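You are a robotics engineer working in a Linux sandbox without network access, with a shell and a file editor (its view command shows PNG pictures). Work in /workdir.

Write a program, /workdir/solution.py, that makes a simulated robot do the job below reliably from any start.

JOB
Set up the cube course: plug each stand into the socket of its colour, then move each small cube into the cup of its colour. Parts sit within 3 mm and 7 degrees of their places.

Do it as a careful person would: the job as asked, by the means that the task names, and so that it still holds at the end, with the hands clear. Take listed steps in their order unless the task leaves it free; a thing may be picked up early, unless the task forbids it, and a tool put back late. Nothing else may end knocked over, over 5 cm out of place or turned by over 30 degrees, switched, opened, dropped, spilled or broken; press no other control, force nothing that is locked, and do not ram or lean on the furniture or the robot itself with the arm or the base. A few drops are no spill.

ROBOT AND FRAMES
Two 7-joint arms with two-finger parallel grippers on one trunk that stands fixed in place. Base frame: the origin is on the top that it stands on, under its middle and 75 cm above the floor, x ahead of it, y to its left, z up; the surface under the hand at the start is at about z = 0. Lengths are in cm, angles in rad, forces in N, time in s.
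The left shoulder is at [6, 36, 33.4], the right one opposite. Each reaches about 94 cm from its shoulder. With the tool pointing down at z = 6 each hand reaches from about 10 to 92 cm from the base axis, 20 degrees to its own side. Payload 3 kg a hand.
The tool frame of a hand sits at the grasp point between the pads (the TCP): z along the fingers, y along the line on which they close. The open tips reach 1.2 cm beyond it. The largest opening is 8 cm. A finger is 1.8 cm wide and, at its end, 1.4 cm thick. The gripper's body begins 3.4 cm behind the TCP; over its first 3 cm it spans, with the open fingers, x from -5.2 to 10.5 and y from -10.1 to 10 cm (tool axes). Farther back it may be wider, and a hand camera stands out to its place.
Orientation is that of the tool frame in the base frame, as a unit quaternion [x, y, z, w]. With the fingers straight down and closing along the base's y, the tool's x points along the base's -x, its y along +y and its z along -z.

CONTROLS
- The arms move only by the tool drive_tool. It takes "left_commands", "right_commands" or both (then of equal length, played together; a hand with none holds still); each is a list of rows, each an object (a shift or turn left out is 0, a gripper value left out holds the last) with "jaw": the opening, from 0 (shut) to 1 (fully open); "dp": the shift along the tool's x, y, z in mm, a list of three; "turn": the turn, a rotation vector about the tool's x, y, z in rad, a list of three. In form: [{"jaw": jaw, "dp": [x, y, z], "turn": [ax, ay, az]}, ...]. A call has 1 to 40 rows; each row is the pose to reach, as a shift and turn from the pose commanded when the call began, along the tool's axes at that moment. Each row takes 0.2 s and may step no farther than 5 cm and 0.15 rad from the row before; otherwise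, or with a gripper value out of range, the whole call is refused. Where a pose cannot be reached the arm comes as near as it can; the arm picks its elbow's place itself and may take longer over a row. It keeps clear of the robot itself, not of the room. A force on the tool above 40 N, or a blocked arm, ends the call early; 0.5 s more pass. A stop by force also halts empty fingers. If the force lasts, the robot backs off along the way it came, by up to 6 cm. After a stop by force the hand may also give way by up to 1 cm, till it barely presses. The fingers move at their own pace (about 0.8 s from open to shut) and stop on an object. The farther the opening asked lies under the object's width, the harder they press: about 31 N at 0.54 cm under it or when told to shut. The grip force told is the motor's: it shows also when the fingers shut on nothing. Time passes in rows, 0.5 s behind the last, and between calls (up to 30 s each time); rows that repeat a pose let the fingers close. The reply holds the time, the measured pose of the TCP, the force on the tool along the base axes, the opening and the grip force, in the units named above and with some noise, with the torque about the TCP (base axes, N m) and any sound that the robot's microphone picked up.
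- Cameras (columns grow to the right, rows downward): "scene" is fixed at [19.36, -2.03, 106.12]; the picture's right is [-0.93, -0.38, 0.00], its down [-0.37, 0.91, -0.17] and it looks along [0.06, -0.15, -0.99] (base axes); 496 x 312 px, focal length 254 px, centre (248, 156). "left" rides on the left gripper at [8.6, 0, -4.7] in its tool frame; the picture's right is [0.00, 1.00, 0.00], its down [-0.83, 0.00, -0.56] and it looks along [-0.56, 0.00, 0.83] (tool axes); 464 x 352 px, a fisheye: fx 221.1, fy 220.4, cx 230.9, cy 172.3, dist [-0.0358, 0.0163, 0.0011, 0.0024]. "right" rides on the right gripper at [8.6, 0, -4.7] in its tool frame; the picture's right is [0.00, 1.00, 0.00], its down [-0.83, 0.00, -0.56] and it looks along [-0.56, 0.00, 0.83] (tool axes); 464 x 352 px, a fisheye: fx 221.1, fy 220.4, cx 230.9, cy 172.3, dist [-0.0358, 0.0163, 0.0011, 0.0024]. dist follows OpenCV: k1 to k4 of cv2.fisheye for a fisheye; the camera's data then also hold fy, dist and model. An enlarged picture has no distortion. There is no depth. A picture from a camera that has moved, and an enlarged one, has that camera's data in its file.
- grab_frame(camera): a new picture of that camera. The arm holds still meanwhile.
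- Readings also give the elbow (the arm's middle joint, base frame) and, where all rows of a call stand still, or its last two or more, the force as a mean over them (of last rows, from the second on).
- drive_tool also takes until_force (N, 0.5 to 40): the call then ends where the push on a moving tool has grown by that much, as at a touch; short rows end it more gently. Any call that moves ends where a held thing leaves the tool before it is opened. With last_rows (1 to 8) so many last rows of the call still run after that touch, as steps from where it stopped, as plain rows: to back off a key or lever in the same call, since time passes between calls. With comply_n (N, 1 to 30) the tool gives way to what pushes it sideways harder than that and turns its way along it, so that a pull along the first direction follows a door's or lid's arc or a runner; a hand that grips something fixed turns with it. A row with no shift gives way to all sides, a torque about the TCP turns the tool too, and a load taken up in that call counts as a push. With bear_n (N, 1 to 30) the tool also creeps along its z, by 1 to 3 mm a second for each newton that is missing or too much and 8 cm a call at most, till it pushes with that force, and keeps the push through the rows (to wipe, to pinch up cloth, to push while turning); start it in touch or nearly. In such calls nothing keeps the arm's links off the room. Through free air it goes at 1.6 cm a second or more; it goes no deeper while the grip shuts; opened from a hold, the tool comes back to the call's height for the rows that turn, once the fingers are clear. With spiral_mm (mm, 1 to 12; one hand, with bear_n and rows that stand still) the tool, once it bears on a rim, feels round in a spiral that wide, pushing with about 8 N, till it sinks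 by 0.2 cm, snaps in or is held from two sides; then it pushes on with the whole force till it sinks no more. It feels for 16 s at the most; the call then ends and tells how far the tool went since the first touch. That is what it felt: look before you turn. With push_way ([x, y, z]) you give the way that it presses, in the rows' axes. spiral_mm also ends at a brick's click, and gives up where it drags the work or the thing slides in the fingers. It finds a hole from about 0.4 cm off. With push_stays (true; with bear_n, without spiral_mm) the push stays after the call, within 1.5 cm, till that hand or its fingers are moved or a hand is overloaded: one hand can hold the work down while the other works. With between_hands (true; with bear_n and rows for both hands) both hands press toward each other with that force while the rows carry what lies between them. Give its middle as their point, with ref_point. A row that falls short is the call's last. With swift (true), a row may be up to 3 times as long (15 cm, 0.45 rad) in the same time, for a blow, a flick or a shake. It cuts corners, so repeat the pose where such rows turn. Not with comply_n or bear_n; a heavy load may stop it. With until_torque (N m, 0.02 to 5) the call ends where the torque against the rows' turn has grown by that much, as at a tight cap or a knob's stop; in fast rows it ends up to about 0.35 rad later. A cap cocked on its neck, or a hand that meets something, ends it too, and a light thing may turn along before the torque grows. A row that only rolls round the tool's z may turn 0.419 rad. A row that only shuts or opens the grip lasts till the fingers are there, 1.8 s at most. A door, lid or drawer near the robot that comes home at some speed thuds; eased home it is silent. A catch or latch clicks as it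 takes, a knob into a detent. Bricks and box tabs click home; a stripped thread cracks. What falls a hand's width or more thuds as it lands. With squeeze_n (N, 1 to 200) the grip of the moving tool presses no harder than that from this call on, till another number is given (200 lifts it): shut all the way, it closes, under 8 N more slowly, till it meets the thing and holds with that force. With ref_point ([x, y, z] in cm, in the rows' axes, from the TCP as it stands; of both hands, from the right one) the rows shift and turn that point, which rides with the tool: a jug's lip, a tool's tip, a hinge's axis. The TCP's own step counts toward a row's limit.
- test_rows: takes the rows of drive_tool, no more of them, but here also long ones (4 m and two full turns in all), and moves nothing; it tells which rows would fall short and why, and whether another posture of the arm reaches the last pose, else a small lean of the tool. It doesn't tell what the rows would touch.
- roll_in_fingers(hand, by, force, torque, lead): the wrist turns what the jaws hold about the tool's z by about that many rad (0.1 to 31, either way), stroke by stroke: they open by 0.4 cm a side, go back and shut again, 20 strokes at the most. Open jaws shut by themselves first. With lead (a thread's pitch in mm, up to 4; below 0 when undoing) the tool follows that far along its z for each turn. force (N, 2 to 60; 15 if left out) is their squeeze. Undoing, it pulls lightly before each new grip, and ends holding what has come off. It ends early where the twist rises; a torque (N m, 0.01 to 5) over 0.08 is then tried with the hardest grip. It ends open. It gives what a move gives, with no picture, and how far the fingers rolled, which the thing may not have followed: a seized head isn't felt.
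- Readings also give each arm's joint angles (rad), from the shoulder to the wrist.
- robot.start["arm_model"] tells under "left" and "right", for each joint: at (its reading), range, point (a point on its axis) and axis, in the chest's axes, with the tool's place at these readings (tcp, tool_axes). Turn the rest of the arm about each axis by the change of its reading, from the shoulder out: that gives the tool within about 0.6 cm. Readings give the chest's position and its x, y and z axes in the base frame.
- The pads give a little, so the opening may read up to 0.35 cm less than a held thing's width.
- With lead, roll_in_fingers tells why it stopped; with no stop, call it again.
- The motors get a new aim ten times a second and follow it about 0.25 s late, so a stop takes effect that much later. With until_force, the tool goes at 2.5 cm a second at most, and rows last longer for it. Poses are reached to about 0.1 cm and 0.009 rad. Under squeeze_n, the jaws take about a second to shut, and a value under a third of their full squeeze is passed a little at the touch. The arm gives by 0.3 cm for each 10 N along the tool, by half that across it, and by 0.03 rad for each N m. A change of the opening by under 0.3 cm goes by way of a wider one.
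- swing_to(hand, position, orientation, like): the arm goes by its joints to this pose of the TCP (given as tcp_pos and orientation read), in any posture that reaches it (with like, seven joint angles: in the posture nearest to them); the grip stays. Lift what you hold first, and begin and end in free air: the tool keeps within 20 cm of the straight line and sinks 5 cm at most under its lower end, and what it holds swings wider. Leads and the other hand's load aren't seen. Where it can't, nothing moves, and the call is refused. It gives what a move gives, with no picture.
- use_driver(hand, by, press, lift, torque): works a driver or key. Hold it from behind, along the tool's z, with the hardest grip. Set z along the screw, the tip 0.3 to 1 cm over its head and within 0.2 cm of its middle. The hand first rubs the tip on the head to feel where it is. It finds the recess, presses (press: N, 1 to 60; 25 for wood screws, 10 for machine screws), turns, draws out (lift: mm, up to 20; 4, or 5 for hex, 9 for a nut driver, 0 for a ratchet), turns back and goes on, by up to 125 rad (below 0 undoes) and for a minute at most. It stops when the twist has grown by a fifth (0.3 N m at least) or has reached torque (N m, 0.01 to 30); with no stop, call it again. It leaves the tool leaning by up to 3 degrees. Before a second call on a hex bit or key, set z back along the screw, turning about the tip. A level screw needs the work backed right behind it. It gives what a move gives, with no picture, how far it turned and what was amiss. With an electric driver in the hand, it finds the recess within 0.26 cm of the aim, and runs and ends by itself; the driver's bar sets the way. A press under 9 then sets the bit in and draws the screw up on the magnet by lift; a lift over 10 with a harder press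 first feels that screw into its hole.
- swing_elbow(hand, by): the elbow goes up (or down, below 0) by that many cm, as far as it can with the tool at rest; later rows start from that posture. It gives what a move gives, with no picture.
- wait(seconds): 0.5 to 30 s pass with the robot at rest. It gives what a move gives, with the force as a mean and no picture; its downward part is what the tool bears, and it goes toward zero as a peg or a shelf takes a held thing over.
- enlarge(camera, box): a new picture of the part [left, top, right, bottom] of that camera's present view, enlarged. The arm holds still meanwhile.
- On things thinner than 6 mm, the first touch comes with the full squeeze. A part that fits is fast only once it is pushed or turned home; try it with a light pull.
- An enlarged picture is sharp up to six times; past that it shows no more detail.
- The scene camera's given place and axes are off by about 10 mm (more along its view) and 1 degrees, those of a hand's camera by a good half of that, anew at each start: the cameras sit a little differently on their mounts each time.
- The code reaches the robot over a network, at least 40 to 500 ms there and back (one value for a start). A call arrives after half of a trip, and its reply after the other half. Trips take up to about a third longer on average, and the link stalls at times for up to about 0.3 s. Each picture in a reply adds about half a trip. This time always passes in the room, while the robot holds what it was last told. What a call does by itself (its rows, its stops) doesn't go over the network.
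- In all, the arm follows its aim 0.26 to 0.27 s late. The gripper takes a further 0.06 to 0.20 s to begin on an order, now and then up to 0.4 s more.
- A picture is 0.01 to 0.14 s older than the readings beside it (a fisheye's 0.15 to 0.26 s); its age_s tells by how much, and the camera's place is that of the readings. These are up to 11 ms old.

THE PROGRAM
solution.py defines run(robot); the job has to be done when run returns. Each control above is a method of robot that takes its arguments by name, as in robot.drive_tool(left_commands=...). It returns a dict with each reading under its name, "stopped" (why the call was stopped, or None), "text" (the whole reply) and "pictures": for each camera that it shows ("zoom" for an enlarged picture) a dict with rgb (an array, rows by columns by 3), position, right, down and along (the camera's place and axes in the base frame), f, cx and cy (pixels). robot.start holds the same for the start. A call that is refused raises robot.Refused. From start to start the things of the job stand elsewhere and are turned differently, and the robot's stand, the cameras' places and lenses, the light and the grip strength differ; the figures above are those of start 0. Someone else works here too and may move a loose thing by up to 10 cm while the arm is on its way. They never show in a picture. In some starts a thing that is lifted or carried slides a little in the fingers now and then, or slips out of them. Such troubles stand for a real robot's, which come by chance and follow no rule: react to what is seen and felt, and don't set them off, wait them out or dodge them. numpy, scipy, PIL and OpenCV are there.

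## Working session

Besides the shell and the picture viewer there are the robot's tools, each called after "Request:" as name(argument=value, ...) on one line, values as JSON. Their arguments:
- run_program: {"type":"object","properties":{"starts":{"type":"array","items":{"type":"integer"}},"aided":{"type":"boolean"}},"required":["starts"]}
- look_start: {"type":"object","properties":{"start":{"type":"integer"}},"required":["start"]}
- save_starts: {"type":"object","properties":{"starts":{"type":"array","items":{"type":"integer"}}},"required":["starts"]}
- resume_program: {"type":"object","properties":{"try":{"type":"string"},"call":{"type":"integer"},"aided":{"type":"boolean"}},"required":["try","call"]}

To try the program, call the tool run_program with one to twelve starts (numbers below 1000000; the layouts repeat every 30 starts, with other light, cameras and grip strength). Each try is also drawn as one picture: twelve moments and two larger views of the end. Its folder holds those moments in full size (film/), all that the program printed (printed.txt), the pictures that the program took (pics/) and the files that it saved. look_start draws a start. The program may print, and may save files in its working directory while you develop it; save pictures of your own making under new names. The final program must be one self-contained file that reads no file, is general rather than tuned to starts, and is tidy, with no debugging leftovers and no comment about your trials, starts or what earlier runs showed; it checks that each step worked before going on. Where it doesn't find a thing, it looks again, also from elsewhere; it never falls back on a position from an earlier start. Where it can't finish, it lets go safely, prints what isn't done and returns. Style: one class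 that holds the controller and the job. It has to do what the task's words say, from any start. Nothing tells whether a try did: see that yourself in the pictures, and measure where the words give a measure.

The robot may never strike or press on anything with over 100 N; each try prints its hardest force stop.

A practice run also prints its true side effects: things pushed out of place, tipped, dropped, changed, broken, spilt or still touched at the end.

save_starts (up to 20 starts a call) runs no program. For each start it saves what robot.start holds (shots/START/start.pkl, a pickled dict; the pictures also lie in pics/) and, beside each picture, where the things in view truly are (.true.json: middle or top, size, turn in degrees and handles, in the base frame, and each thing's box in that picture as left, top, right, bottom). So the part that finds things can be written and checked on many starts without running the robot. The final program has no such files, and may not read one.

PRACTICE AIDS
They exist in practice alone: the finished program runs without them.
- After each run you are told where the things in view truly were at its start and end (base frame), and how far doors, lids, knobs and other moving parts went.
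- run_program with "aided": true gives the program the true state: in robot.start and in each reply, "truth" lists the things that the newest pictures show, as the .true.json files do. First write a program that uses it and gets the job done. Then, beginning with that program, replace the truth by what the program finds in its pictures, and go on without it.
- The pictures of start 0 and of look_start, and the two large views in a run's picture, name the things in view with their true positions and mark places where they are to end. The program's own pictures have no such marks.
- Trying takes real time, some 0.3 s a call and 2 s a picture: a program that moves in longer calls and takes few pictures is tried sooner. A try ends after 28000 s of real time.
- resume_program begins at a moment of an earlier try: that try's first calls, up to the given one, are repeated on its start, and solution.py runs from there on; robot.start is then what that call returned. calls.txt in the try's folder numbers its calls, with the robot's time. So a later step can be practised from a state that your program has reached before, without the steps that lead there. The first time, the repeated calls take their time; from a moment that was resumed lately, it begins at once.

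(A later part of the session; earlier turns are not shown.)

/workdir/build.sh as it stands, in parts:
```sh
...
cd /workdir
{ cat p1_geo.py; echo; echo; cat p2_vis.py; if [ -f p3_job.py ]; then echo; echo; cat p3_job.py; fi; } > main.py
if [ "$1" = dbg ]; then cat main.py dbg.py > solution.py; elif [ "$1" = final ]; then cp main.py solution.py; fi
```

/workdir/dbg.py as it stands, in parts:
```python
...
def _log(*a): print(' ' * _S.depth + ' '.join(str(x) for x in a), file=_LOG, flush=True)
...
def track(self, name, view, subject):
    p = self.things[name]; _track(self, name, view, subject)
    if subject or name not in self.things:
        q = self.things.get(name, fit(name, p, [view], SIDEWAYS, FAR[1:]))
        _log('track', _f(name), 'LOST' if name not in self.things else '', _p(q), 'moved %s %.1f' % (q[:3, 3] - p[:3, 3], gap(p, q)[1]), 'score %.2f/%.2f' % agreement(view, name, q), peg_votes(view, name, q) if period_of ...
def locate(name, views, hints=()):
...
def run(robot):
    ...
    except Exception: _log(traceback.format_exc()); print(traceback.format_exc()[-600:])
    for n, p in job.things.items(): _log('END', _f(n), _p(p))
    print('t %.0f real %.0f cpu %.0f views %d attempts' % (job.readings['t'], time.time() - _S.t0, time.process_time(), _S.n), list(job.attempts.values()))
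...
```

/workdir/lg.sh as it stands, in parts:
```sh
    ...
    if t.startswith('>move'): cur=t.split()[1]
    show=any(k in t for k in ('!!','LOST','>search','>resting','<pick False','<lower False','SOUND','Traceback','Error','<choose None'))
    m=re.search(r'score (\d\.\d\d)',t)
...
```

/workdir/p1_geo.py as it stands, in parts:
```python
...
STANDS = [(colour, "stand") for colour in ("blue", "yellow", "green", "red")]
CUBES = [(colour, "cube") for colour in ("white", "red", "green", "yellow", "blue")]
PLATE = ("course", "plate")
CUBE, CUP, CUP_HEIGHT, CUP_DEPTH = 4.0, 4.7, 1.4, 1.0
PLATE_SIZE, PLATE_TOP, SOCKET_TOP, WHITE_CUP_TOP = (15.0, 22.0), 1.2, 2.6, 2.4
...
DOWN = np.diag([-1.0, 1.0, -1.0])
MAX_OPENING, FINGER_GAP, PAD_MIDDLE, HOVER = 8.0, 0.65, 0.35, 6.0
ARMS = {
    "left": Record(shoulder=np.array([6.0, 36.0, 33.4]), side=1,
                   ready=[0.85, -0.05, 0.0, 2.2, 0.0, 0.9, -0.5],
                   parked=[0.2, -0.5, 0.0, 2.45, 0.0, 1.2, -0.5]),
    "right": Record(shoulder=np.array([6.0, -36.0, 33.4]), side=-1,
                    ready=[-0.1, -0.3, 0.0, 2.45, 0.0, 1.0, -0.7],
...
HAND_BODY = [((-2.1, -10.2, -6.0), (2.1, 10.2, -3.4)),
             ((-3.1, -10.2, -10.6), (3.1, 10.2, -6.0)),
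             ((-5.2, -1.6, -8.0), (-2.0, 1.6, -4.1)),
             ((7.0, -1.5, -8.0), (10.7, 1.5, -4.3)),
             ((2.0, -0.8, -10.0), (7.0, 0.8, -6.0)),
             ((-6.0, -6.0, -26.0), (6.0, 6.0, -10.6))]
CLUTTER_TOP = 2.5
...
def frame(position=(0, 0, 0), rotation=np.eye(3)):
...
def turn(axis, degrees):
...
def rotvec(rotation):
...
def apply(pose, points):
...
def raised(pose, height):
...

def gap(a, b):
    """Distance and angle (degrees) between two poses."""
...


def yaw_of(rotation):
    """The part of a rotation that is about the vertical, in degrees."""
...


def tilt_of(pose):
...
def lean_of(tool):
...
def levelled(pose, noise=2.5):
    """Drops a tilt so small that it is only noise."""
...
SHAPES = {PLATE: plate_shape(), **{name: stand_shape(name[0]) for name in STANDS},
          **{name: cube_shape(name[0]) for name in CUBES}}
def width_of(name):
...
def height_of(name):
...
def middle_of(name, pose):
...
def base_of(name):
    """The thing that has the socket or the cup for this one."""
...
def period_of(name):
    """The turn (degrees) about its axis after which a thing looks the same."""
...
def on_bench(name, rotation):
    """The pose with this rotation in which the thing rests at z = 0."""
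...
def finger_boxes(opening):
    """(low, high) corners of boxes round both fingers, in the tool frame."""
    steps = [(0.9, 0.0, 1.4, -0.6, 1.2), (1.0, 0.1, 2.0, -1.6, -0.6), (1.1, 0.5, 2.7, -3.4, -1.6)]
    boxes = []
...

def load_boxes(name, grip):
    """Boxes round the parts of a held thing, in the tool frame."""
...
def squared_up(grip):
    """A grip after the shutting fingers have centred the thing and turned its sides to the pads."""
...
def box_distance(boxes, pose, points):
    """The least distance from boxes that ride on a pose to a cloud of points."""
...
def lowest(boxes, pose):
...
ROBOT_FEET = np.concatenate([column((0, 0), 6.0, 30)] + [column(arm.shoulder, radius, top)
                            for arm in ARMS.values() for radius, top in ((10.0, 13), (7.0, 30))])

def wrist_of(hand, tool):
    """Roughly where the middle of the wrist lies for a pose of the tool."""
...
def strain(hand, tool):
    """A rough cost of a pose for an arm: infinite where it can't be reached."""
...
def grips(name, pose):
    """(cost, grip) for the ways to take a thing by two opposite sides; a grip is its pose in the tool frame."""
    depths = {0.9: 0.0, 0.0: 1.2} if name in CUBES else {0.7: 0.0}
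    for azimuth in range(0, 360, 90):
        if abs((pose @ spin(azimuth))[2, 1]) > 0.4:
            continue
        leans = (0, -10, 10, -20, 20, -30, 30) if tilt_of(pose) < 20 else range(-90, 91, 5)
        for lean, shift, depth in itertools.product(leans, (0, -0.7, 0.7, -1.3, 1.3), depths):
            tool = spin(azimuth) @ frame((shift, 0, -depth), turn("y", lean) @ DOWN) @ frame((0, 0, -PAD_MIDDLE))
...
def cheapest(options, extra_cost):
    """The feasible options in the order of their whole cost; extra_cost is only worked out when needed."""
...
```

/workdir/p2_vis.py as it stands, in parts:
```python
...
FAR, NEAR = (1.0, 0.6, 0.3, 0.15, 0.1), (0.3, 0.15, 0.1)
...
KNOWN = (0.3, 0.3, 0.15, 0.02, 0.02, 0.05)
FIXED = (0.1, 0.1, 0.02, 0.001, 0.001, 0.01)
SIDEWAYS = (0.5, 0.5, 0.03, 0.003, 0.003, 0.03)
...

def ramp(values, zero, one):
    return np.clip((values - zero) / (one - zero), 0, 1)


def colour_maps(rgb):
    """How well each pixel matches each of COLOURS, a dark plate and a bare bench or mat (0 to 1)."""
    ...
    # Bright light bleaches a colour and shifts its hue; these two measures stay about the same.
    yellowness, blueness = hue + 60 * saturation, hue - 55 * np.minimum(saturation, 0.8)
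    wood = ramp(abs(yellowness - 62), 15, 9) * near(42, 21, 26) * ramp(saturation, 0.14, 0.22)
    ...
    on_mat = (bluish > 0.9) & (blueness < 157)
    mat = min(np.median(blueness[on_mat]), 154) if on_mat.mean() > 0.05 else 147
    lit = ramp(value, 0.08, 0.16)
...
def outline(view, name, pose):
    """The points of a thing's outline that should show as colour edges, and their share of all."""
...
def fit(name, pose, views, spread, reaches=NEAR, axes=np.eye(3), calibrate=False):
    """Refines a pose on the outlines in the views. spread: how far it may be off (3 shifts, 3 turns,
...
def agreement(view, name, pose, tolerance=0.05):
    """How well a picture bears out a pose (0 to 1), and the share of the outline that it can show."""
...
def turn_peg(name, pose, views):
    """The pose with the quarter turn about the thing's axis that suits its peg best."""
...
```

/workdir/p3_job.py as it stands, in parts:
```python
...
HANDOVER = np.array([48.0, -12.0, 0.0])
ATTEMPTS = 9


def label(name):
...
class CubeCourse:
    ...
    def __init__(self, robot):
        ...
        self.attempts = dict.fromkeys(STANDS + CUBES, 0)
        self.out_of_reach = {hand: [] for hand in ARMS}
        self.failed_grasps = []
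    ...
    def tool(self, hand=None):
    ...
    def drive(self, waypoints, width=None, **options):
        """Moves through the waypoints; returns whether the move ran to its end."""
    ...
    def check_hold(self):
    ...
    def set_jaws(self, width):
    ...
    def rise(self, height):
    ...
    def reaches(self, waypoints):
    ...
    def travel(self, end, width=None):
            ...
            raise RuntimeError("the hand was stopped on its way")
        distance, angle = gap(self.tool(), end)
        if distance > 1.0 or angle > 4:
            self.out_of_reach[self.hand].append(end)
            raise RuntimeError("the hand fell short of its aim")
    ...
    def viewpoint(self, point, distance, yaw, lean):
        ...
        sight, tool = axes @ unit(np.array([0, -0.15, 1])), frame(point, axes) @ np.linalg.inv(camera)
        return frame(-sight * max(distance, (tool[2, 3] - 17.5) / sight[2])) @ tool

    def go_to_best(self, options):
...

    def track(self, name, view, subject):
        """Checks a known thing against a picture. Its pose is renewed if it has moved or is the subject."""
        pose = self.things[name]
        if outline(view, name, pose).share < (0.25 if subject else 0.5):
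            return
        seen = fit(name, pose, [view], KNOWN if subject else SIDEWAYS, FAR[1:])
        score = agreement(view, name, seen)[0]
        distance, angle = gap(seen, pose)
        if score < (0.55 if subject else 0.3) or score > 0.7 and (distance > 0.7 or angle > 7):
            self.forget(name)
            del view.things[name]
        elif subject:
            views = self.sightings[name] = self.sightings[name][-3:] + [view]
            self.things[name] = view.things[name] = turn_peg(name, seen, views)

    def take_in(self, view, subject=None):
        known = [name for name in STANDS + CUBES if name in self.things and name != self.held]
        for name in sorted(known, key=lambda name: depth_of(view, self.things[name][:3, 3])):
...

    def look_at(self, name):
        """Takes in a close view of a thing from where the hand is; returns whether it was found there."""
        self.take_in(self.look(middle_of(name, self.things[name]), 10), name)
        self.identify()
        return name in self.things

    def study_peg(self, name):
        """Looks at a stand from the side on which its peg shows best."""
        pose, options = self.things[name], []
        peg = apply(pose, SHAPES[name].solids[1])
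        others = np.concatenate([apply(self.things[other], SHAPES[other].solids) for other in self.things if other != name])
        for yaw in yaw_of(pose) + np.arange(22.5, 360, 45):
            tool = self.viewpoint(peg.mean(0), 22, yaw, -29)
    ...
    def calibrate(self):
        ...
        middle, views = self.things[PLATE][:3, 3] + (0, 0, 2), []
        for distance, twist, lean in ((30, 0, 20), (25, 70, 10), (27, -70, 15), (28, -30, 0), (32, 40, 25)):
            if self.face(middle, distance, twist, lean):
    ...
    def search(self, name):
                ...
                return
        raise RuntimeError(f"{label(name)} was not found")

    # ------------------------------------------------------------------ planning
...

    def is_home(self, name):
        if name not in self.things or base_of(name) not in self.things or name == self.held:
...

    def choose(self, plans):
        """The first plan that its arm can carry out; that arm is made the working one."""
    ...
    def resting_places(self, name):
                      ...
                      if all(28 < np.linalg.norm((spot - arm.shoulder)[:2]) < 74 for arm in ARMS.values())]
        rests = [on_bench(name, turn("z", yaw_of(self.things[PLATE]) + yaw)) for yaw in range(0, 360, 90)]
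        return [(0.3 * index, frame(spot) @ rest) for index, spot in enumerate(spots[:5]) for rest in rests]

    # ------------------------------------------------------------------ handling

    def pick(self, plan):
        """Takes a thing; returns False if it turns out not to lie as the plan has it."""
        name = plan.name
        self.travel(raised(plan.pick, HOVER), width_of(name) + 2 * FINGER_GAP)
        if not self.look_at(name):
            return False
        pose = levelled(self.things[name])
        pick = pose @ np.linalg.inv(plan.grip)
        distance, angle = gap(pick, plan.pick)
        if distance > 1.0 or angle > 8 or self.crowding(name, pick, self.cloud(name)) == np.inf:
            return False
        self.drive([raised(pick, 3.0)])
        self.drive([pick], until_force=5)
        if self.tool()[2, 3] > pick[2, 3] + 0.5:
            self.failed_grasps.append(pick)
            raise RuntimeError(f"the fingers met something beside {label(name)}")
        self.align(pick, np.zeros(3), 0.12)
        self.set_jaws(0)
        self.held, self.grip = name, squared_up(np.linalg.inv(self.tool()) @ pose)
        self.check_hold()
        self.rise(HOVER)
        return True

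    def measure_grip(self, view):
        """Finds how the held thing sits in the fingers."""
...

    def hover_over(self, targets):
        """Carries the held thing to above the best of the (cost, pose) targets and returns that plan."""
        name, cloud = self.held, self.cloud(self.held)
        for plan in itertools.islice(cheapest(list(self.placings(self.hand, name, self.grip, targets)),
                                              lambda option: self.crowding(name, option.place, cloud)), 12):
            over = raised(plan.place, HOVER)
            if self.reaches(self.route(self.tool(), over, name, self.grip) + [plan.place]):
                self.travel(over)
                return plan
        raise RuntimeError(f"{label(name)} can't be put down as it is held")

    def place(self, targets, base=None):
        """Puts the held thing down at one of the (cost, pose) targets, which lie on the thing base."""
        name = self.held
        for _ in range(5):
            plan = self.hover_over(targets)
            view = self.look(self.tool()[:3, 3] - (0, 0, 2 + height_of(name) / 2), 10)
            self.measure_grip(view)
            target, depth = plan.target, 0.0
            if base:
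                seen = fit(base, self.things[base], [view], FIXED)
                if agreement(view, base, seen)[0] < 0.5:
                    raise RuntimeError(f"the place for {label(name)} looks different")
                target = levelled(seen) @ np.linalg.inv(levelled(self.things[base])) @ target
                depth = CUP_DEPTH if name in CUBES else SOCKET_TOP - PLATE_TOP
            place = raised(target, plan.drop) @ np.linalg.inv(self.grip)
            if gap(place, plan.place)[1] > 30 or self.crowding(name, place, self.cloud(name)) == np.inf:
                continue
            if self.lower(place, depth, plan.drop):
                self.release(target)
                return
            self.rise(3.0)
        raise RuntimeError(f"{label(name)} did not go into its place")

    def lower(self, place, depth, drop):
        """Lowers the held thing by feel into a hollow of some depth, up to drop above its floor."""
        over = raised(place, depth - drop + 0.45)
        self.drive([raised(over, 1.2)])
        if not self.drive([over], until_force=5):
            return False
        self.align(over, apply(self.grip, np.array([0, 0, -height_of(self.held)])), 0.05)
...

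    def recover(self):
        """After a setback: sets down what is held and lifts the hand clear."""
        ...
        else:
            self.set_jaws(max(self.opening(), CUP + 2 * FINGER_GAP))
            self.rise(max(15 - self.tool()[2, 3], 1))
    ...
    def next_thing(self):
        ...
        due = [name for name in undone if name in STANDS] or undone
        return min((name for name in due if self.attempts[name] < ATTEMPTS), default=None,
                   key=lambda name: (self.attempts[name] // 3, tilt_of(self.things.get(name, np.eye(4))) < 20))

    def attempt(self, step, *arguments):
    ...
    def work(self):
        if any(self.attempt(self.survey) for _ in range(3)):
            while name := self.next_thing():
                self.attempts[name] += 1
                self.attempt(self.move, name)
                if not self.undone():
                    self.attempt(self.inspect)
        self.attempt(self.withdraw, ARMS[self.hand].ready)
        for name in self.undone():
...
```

```bash
cd /workdir && python - <<'EOF'
def rep(s,a,b,n=1):
    assert s.count(a)>=1,a
    return s.replace(a,b)
def cut(s,a,b,new):
    i=s.index(a); j=s.index(b,i); return s[:i]+new+s[j:]
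s=open('p2_vis.py').read()
s=rep(s,"np.minimum(saturation, 0.8)","np.minimum(saturation, 0.87)")
s=rep(s,"mat = min(np.median(blueness[on_mat]), 154) if on_mat.mean() > 0.05 else 147","mat = np.clip(np.median(blueness[on_mat]) if on_mat.mean() > 0.05 else 0, 147.5, 154)")
open('p2_vis.py','w').write(s)

s=open('p1_geo.py').read()
s=rep(s,"MAX_OPENING, FINGER_GAP, PAD_MIDDLE, HOVER = 8.0, 0.65, 0.35, 6.0","MAX_OPENING, WIDE_PLAY, NARROW_PLAY, PAD_MIDDLE, HOVER = 8.0, 1.3, 0.5, 0.35, 6.0")
s=rep(s,"(1.1, 0.5, 2.7, -3.4, -1.6)]","(1.1, 0.5, 2.65, -3.4, -1.6)]")
s=rep(s,'''    depths = {0.9: 0.0, 0.0: 1.2} if name in CUBES else {0.7: 0.0}
''','''    depths = {0.9: 0.0, 0.0: 1.2} if name in CUBES else {0.7: 0.0}
    shifts = (0, -0.7, 0.7, -1.35, 1.35) + (-2.0, 2.0) * (name in CUBES)
''')
s=rep(s,"itertools.product(leans, (0, -0.7, 0.7, -1.3, 1.3), depths)","itertools.product(leans, shifts, depths)")
s=rep(s,'''def wrist_of(''','''def clearance(tool, opening, cloud):
    """How near the hand comes to the bench, the robot or a cloud of points on its way down to a pose."""
    fingers = finger_boxes(opening)
    room = min(lowest(fingers, tool) - 0.3, lowest(HAND_BODY, tool) - CLUTTER_TOP)
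    cloud = np.concatenate([cloud, ROBOT_FEET])
    cloud = cloud[np.linalg.norm(cloud[:, :2] - tool[:2, 3], axis=1) < 30]
    for height in np.linspace(0, HOVER, 4):
        if room > 0:
            room = min(room, box_distance(HAND_BODY + fingers, raised(tool, height), cloud))
    return room


def crowding(room):
    """A cost for little clearance."""
    return 2 * ramp(room, 1.2, 0.25) ** 2 if room > 0.25 else np.inf


def wrist_of(''')
s=rep(s,'''def gap(a, b):''','''def ramp(values, zero, one):
    return np.clip((values - zero) / (one - zero), 0, 1)


def gap(a, b):''')
s=rep(s,'''def yaw_of(''','''def is_near(a, b, distance, angle):
    return bool(np.less(gap(a, b), (distance, angle)).all())


def yaw_of(''')
open('p1_geo.py','w').write(s)
s=open('p2_vis.py').read()
s=rep(s,'''def ramp(values, zero, one):
    return np.clip((values - zero) / (one - zero), 0, 1)


''','')
open('p2_vis.py','w').write(s)

s=open('p3_job.py').read()
s=rep(s,'''ATTEMPTS = 9
''','''# Views of the plate for a calibration: distance, twist and lean.
CALIBRATION = [(36, 0, 20), (19, 65, 15), (24, -65, -18), (21, -20, 10), (30, 40, -10)]
# Sideways offsets with which a thing is offered to its socket or cup, one after the other.
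OFFSETS = [(0, 0), (0, 0), (0.08, 0.08), (-0.08, -0.08), (0.08, -0.08), (-0.08, 0.08), (0, 0)]
ATTEMPTS, SEARCHES = 9, 2
''')
s=rep(s,'''        self.out_of_reach = {''','''        self.vain_searches = dict.fromkeys(STANDS + CUBES, 0)
        self.out_of_reach = {''')
s=rep(s,'''        distance, angle = gap(self.tool(), end)
        if distance > 1.0 or angle > 4:
''','''        if not is_near(self.tool(), end, 1.0, 4):
''')
s=rep(s,'''        return frame(-sight * max(distance, (tool[2, 3] - 17.5) / sight[2])) @ tool
''','''        bottom = lowest(HAND_BODY + finger_boxes(MAX_OPENING) + (load_boxes(self.held, self.grip) if self.held else []), tool)
        return frame(-sight * max(distance, (bottom - 14) / sight[2])) @ tool
''')
s=cut(s,"    def track(self","    def take_in(",'''    def track(self, name, view, subject):
        """Checks a known thing against a picture. Its pose is renewed if it has moved or is the subject."""
        pose = self.things[name]
        sight = pose[:3, 3] - view.pose[:3, 3]
        slack = 0.2 + 0.012 * (sight @ sight) / max(-sight[2], 1)
        if outline(view, name, pose).share < (0.2 if subject else 0.5) or slack > 0.9:
            return
        seen = fit(name, pose, [view], KNOWN if subject else SIDEWAYS, FAR[1:])
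        score = agreement(view, name, seen)[0]
        if score < (0.55 if subject else 0.3):
            self.forget(name)
            del view.things[name]
        elif subject or score > 0.7 and not is_near(seen, pose, slack, 7):
            views = self.sightings[name] = self.sightings[name][-3:] + [view]
            self.things[name] = view.things[name] = turn_peg(name, seen, views)

''')
s=cut(s,"    def look_at(self","        pose, options = self.things[name], []",'''    def look_at(self, name):
        """Takes in a close view of a thing from where the hand is, and notes whether it sits in its place."""
        view = self.look(middle_of(name, self.things[name]), 10)
        self.take_in(view, name)
        self.identify()
        home = self.home_near(name, 0.7, 7)
        if home is not None and is_near(fit(name, home, [view], SIDEWAYS), home, 0.3, 6):
            self.things[name] = home

    def study(self, name):
        """Looks at a thing from the side on which its lower part shows best."""
''')
s=rep(s,"apply(pose, SHAPES[name].solids[1])","apply(pose, SHAPES[name].solids[-1])")
s=rep(s,"in ((30, 0, 20), (25, 70, 10), (27, -70, 15), (28, -30, 0), (32, 40, 25)):","in CALIBRATION:")
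s=rep(s,'''        raise RuntimeError(f"{label(name)} was not found")
''','''        self.vain_searches[name] += 1
        raise RuntimeError(f"{label(name)} was not found")
''')
s=cut(s,"    def is_home(self","    def choose(",'''    def home_near(self, name, distance, angle):
        if name not in self.things or base_of(name) not in self.things or name == self.held:
            return None
        return next((home for home in self.homes(name) if is_near(self.things[name], home, distance, angle)), None)

    def is_home(self, name):
        """Only a look from close by sets a thing's pose exactly to its home."""
        return self.home_near(name, 0.01, 0.1) is not None

    def in_the_way(self, name):
        """Another thing that lies where this one belongs."""
        boxes, home = load_boxes(name, np.eye(4)), self.homes(name)[0]
        return next((other for other, pose in self.things.items()
                     if other not in (name, PLATE) and other[0] != name[0]
                     and box_distance(boxes, home, apply(pose, SHAPES[other].cloud)) < 0.3), None)

    def is_out_of_reach(self, hand, tool):
        return any(np.linalg.norm((tool - pose)[:3, 3] * (1, 1, 0.1)) < 0.5 and gap(tool, pose)[1] < 4
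                   for pose in self.out_of_reach[hand])

    def placings(self, hand, name, grip, targets):
        """The ways to put down a gripped thing at one of the (cost, pose) targets. Where the hand can't
        go low enough, a cube may be let go once it is inside the rim of its cup."""
        for (cost, target), drop in itertools.product(targets, (0.0, 0.4, 0.8) if name in CUBES else (0.0,)):
            place = raised(target, drop) @ np.linalg.inv(grip)
            yield Record(cost=cost + 4 * drop + strain(hand, place), hand=hand, name=name, grip=grip,
                         target=target, drop=drop, place=place)

    def plans(self, name, targets):
        """The ways to take a thing and put it down at one of the targets, the best first."""
        pose, cloud, options, known = self.things[name], self.cloud(name), [], {}
        own = apply(pose, SHAPES[name].cloud)
        for hand, (cost, grip) in itertools.product(ARMS, grips(name, pose)):
            pick = pose @ np.linalg.inv(grip)
            cost += strain(hand, pick) + 1.5 * (hand != self.hand)
            cost += sum(4 for other in self.failed_grasps if is_near(pick, other, 2, 45))
            if cost < np.inf and box_distance(HAND_BODY, pick, own) > 0.3:
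                for option in self.placings(hand, name, grip, targets):
                    option.cost, option.pick = option.cost + cost, pick
                    options.append(option)

        def cost_at(tool, play):
            key = (*tool.round(2).flat, play)
            if key not in known:
                known[key] = crowding(clearance(tool, width_of(name) + play, cloud))
            return known[key]

        def extra_cost(option):
            cost = cost_at(option.pick, WIDE_PLAY)
            return cost + cost_at(option.place, NARROW_PLAY) if cost < np.inf else cost

        return cheapest(options, extra_cost)

''')
s=cut(s,"        rests = [on_bench(","    # ------------------------------------------------------------------ handling",'''        rotations = [(0, turn("z", yaw_of(self.things[PLATE])))]
        if name in self.things and name != self.held and tilt_of(self.things[name]) > 50:
            rotations.append((15, self.things[name][:3, :3]))
        return [(cost + 0.3 * index, frame(spot) @ on_bench(name, turn("z", yaw) @ rotation))
                for index, spot in enumerate(spots[:4]) for cost, rotation in rotations for yaw in range(0, 360, 90)]

''')
s=cut(s,"    def pick(self","    def measure_grip(",'''    def pick(self, plan):
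        """Takes a thing; returns False if it turns out not to lie as the plan has it."""
        name, opening = plan.name, width_of(plan.name) + WIDE_PLAY
        self.travel(raised(plan.pick, HOVER), opening)
        self.look_at(name)
        if name not in self.things or self.is_home(name):
            return False
        pose = levelled(self.things[name])
        pick = pose @ np.linalg.inv(plan.grip)
        if not is_near(pick, plan.pick, 1.0, 8) or clearance(pick, opening, self.cloud(name)) < 0.1:
            return False
        self.drive([raised(pick, 3.0)])
        self.drive([pick], until_force=5)
        if self.tool()[2, 3] > pick[2, 3] + 0.5:
            self.failed_grasps.append(pick)
            raise RuntimeError(f"the fingers met something beside {label(name)}")
        self.align(pick, np.zeros(3), 0.12)
        self.set_jaws(0)
        self.held, self.grip = name, squared_up(np.linalg.inv(self.tool()) @ pose)
        self.check_hold()
        self.rise(HOVER)
        return True

''')
s=cut(s,"    def hover_over(self","    def recover(",'''    def hover_over(self, targets):
        """Carries the held thing to above the best of the (cost, pose) targets and returns that plan."""
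        name, cloud, opening = self.held, self.cloud(self.held), width_of(self.held) + NARROW_PLAY
        options = cheapest(list(self.placings(self.hand, name, self.grip, targets)),
                           lambda option: crowding(clearance(option.place, opening, cloud) + 0.15))
        for plan in itertools.islice(options, 12):
            over = raised(plan.place, HOVER)
            if self.reaches(self.route(self.tool(), over, name, self.grip) + [plan.place]):
                self.travel(over)
                return plan
        raise RuntimeError(f"{label(name)} can't be put down as it is held")

    def sighted(self, target, base, view):
        """A target on the thing base, corrected by where a picture shows that thing."""
        seen = fit(base, self.things[base], [view], FIXED)
        if agreement(view, base, seen)[0] > 0.5:
            return levelled(seen) @ np.linalg.inv(levelled(self.things[base])) @ target
        if base == PLATE:
            return target
        self.forget(base)
        raise RuntimeError(f"{label(base)} is not where it was")

    def place(self, targets, base=None):
        """Puts the held thing down at one of the (cost, pose) targets, which lie on the thing base."""
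        name = self.held
        depth = 0.0 if not base else CUP_DEPTH if name in CUBES else SOCKET_TOP - PLATE_TOP
        for offset in OFFSETS:
            plan = self.hover_over(targets)
            view = self.look(self.tool()[:3, 3] - (0, 0, 2 + height_of(name) / 2), 10)
            self.measure_grip(view)
            target = self.sighted(plan.target, base, view) if base else plan.target
            place = frame((*offset, plan.drop)) @ target @ np.linalg.inv(self.grip)
            if is_near(place, plan.place, 0.5, 4):
                if self.lower(place, depth, plan.drop):
                    self.release(target)
                    return
                self.rise(3.0)
        raise RuntimeError(f"{label(name)} did not go into its place")

    def lower(self, place, depth, drop):
        """Lowers the held thing by feel into a hollow of some depth, to drop above its floor."""
        over = raised(place, depth - drop + 0.45)
        self.drive([raised(over, 1.2)])
        if not self.drive([over], until_force=5):
            return not depth
        self.align(over, apply(self.grip, np.array([0, 0, -height_of(self.held)])), 0.05)
        if drop:
            return self.drive([raised(place, -0.1)], until_force=3)
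        self.drive([raised(place, -0.3 if depth else -0.8)], until_force=8 if depth else 3)
        return not depth or self.tool()[2, 3] - place[2, 3] < depth - 0.55

    def release(self, pose):
        name, self.held = self.held, None
        roomy = clearance(self.tool(), width_of(name) + WIDE_PLAY, self.cloud(name)) > 0.3
        self.set_jaws(width_of(name) + (WIDE_PLAY if roomy else NARROW_PLAY))
        self.things[name], self.sightings[name] = raised(pose, 0.02), []
        self.rise(HOVER)
        self.look_at(name)

    def put_aside(self, name):
        """Takes a thing to a bare place where either hand can take it anew."""
        targets = self.resting_places(name)
        plan = name in self.things and self.choose(self.plans(name, targets))
        if not plan:
            raise RuntimeError(f"there is no way to take {label(name)}")
        if self.pick(plan):
            self.place(targets)

    def move(self, name):
        """Takes a thing to its home, or else does what makes that possible."""
        if self.home_near(name, 1.5, 10) is not None or period_of(name) > 90 and tilt_of(self.things[name]) < 20:
            self.study(name)
        if name not in self.things or base_of(name) not in self.things or self.is_home(name):
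            return
        targets, obstacle = [(0, home) for home in self.homes(name)], self.in_the_way(name)
        plan = None if obstacle else self.choose(self.plans(name, targets))
        if not plan:
            self.put_aside(obstacle or name)
        elif self.pick(plan):
            self.place(targets, base_of(name))

''')
s=rep(s,"CUP + 2 * FINGER_GAP","CUP + WIDE_PLAY")
s=rep(s,'''        return min((name for name in due if self.attempts[name] < ATTEMPTS), default=None,
                   key=lambda name: (self.attempts[name] // 3, tilt_of(self.things.get(name, np.eye(4))) < 20))
''','''        return min((name for name in due if name in self.things and self.attempts[name] < ATTEMPTS), default=None,
                   key=lambda name: (self.attempts[name] // 3, tilt_of(self.things[name]) < 20))

    def find_all(self):
        for name in STANDS + CUBES:
            for _ in range(SEARCHES):
                if name not in self.things and self.vain_searches[name] < SEARCHES:
                    self.attempt(self.search, name)
''')
s=rep(s,'''            while name := self.next_thing():
                self.attempts[name] += 1
                self.attempt(self.move, name)
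                if not self.undone():
                    self.attempt(self.inspect)
''','''            self.find_all()
            while name := self.next_thing():
                self.attempts[name] += 1
                self.attempt(self.move, name)
                if not self.undone():
                    self.attempt(self.inspect)
                self.find_all()
''')
open('p3_job.py','w').write(s)
s=open('dbg.py').read()
s=s.replace("study_peg","study put_aside").replace("if subject or name not in self.things:","if self.things.get(name) is not p:")
s=s.replace("'LOST' if name not in self.things else ''","'LOST' if name not in self.things else '' if subject else 'MOVED'")
s=s.replace("    for n, p in job.things.items()","    for h, m in job.mounts.items(): _log('MOUNT', h, m[:3, 3], np.degrees(rotvec(m)))\n    for n, p in job.things.items()")
open('dbg.py','w').write(s)
s=open('lg.sh').read().replace("'LOST',","'LOST','MOVED','>put_aside','>study wc','>study bs',").replace("'>resting',","").replace("if m and min(map(float,re.findall(r'score (\\d\\.\\d\\d)',t)))<0.72","if m and min([float(a) for a,b in re.findall(r'score (\\d\\.\\d\\d)/(\\d\\.\\d\\d)',t) if float(b)>0]+[1])<0.7")
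open('lg.sh','w').write(s)
EOF
./build.sh dbg && cat > t13.py <<'EOF'
from tr import *
class J(CubeCourse):
    def __init__(s): s.things={}; s.hand='left'; s.held=None; s.failed_grasps=[]
for y in (-17.5,-22.5,-27.5):
    j=J(); j.things[PLATE]=frame((24,y,0))
    for n in STANDS: j.things[n]=j.homes(n)[0]
    W=CUBES[0]; j.things[W]=frame((48,-10,4),turn('z',20))
    t=time.time(); pl=list(itertools.islice(j.plans(W,[(0,h) for h in j.homes(W)]),40)); print(y,'%.1fs'%(time.time()-t),len(pl))
    seen=set()
    for p in pl:
        k=(p.hand,*p.place[:3,3].round(2),round(lean_of(p.place)),round(yaw_of(p.place[:3,:3]@DOWN)),p.drop)
        if k not in seen and len(seen)<5: seen.add(k); print('   ',k,'cost %.1f room %.2f'%(p.cost,clearance(p.place,4.5,j.cloud(W))))
EOF
python t13.py | sed 's/np.float64//g'
```

```text
-17.5 6.4s 40
    ('left', (19.6), (-24.34), (5.74), 10, -90, 0.0) cost 2.9 room 0.39
    ('left', (19.6), (-23.69), (5.74), 10, -90, 0.0) cost 4.2 room 0.54
    ('left', (19.6), (-24.34), (6.14), 10, -90, 0.4) cost 4.5 room 0.54
    ('left', (19.6), (-25.04), (6.14), 10, -90, 0.4) cost 4.0 room 0.31
    ('left', (19.6), (-24.34), (5.74), 10, 90, 0.0) cost 4.6 room 0.39
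-22.5 8.0s 6
    ('left', (20.95), (-30.1), (6.55), 0, 180, 0.8) cost 6.5 room 0.34
    ('left', (21.6), (-30.1), (6.55), 0, 180, 0.8) cost 8.7 room 0.34
-27.5 7.2s 3
    ('left', (21.6), (-35.1), (6.55), 0, 180, 0.8) cost 8.7 room 0.34
```

```bash
cd /workdir && ls && cat build.sh && wc -l p1_geo.py p2_vis.py p3_job.py dbg.py solution.py
```

```text
B.pkl
D.pkl
X.pkl
base.py
build.sh
common.py
dbg.py
dv.py
e1.py
e2.py
e3.py
e4.py
e5.py
e6.py
e7.py
fit0.py
lab.py
lg.sh
m1.py
m1b.py
m2.py
m2b.py
main.py
main_v1.py
mont.py
p1_geo.py
p2_vis.py
p3_job.py
pics
runs
sheet.py
shots
solution.py
start0
t1.py
t10.py
t11.py
t12.py
t13.py
t2.py
t3.py
t4.py
t5.py
t6.py
t7.py
t8.py
t9.py
tr.py
v
vv.py
#!/bin/sh
# usage: build.sh [dbg]
cd /workdir
{ cat p1_geo.py; echo; echo; cat p2_vis.py; if [ -f p3_job.py ]; then echo; echo; cat p3_job.py; fi; } > main.py
if [ "$1" = dbg ]; then cat main.py dbg.py > solution.py; elif [ "$1" = final ]; then cp main.py solution.py; fi
   423 p1_geo.py
   355 p2_vis.py
   585 p3_job.py
    69 dbg.py
  1436 solution.py
  2868 total
```

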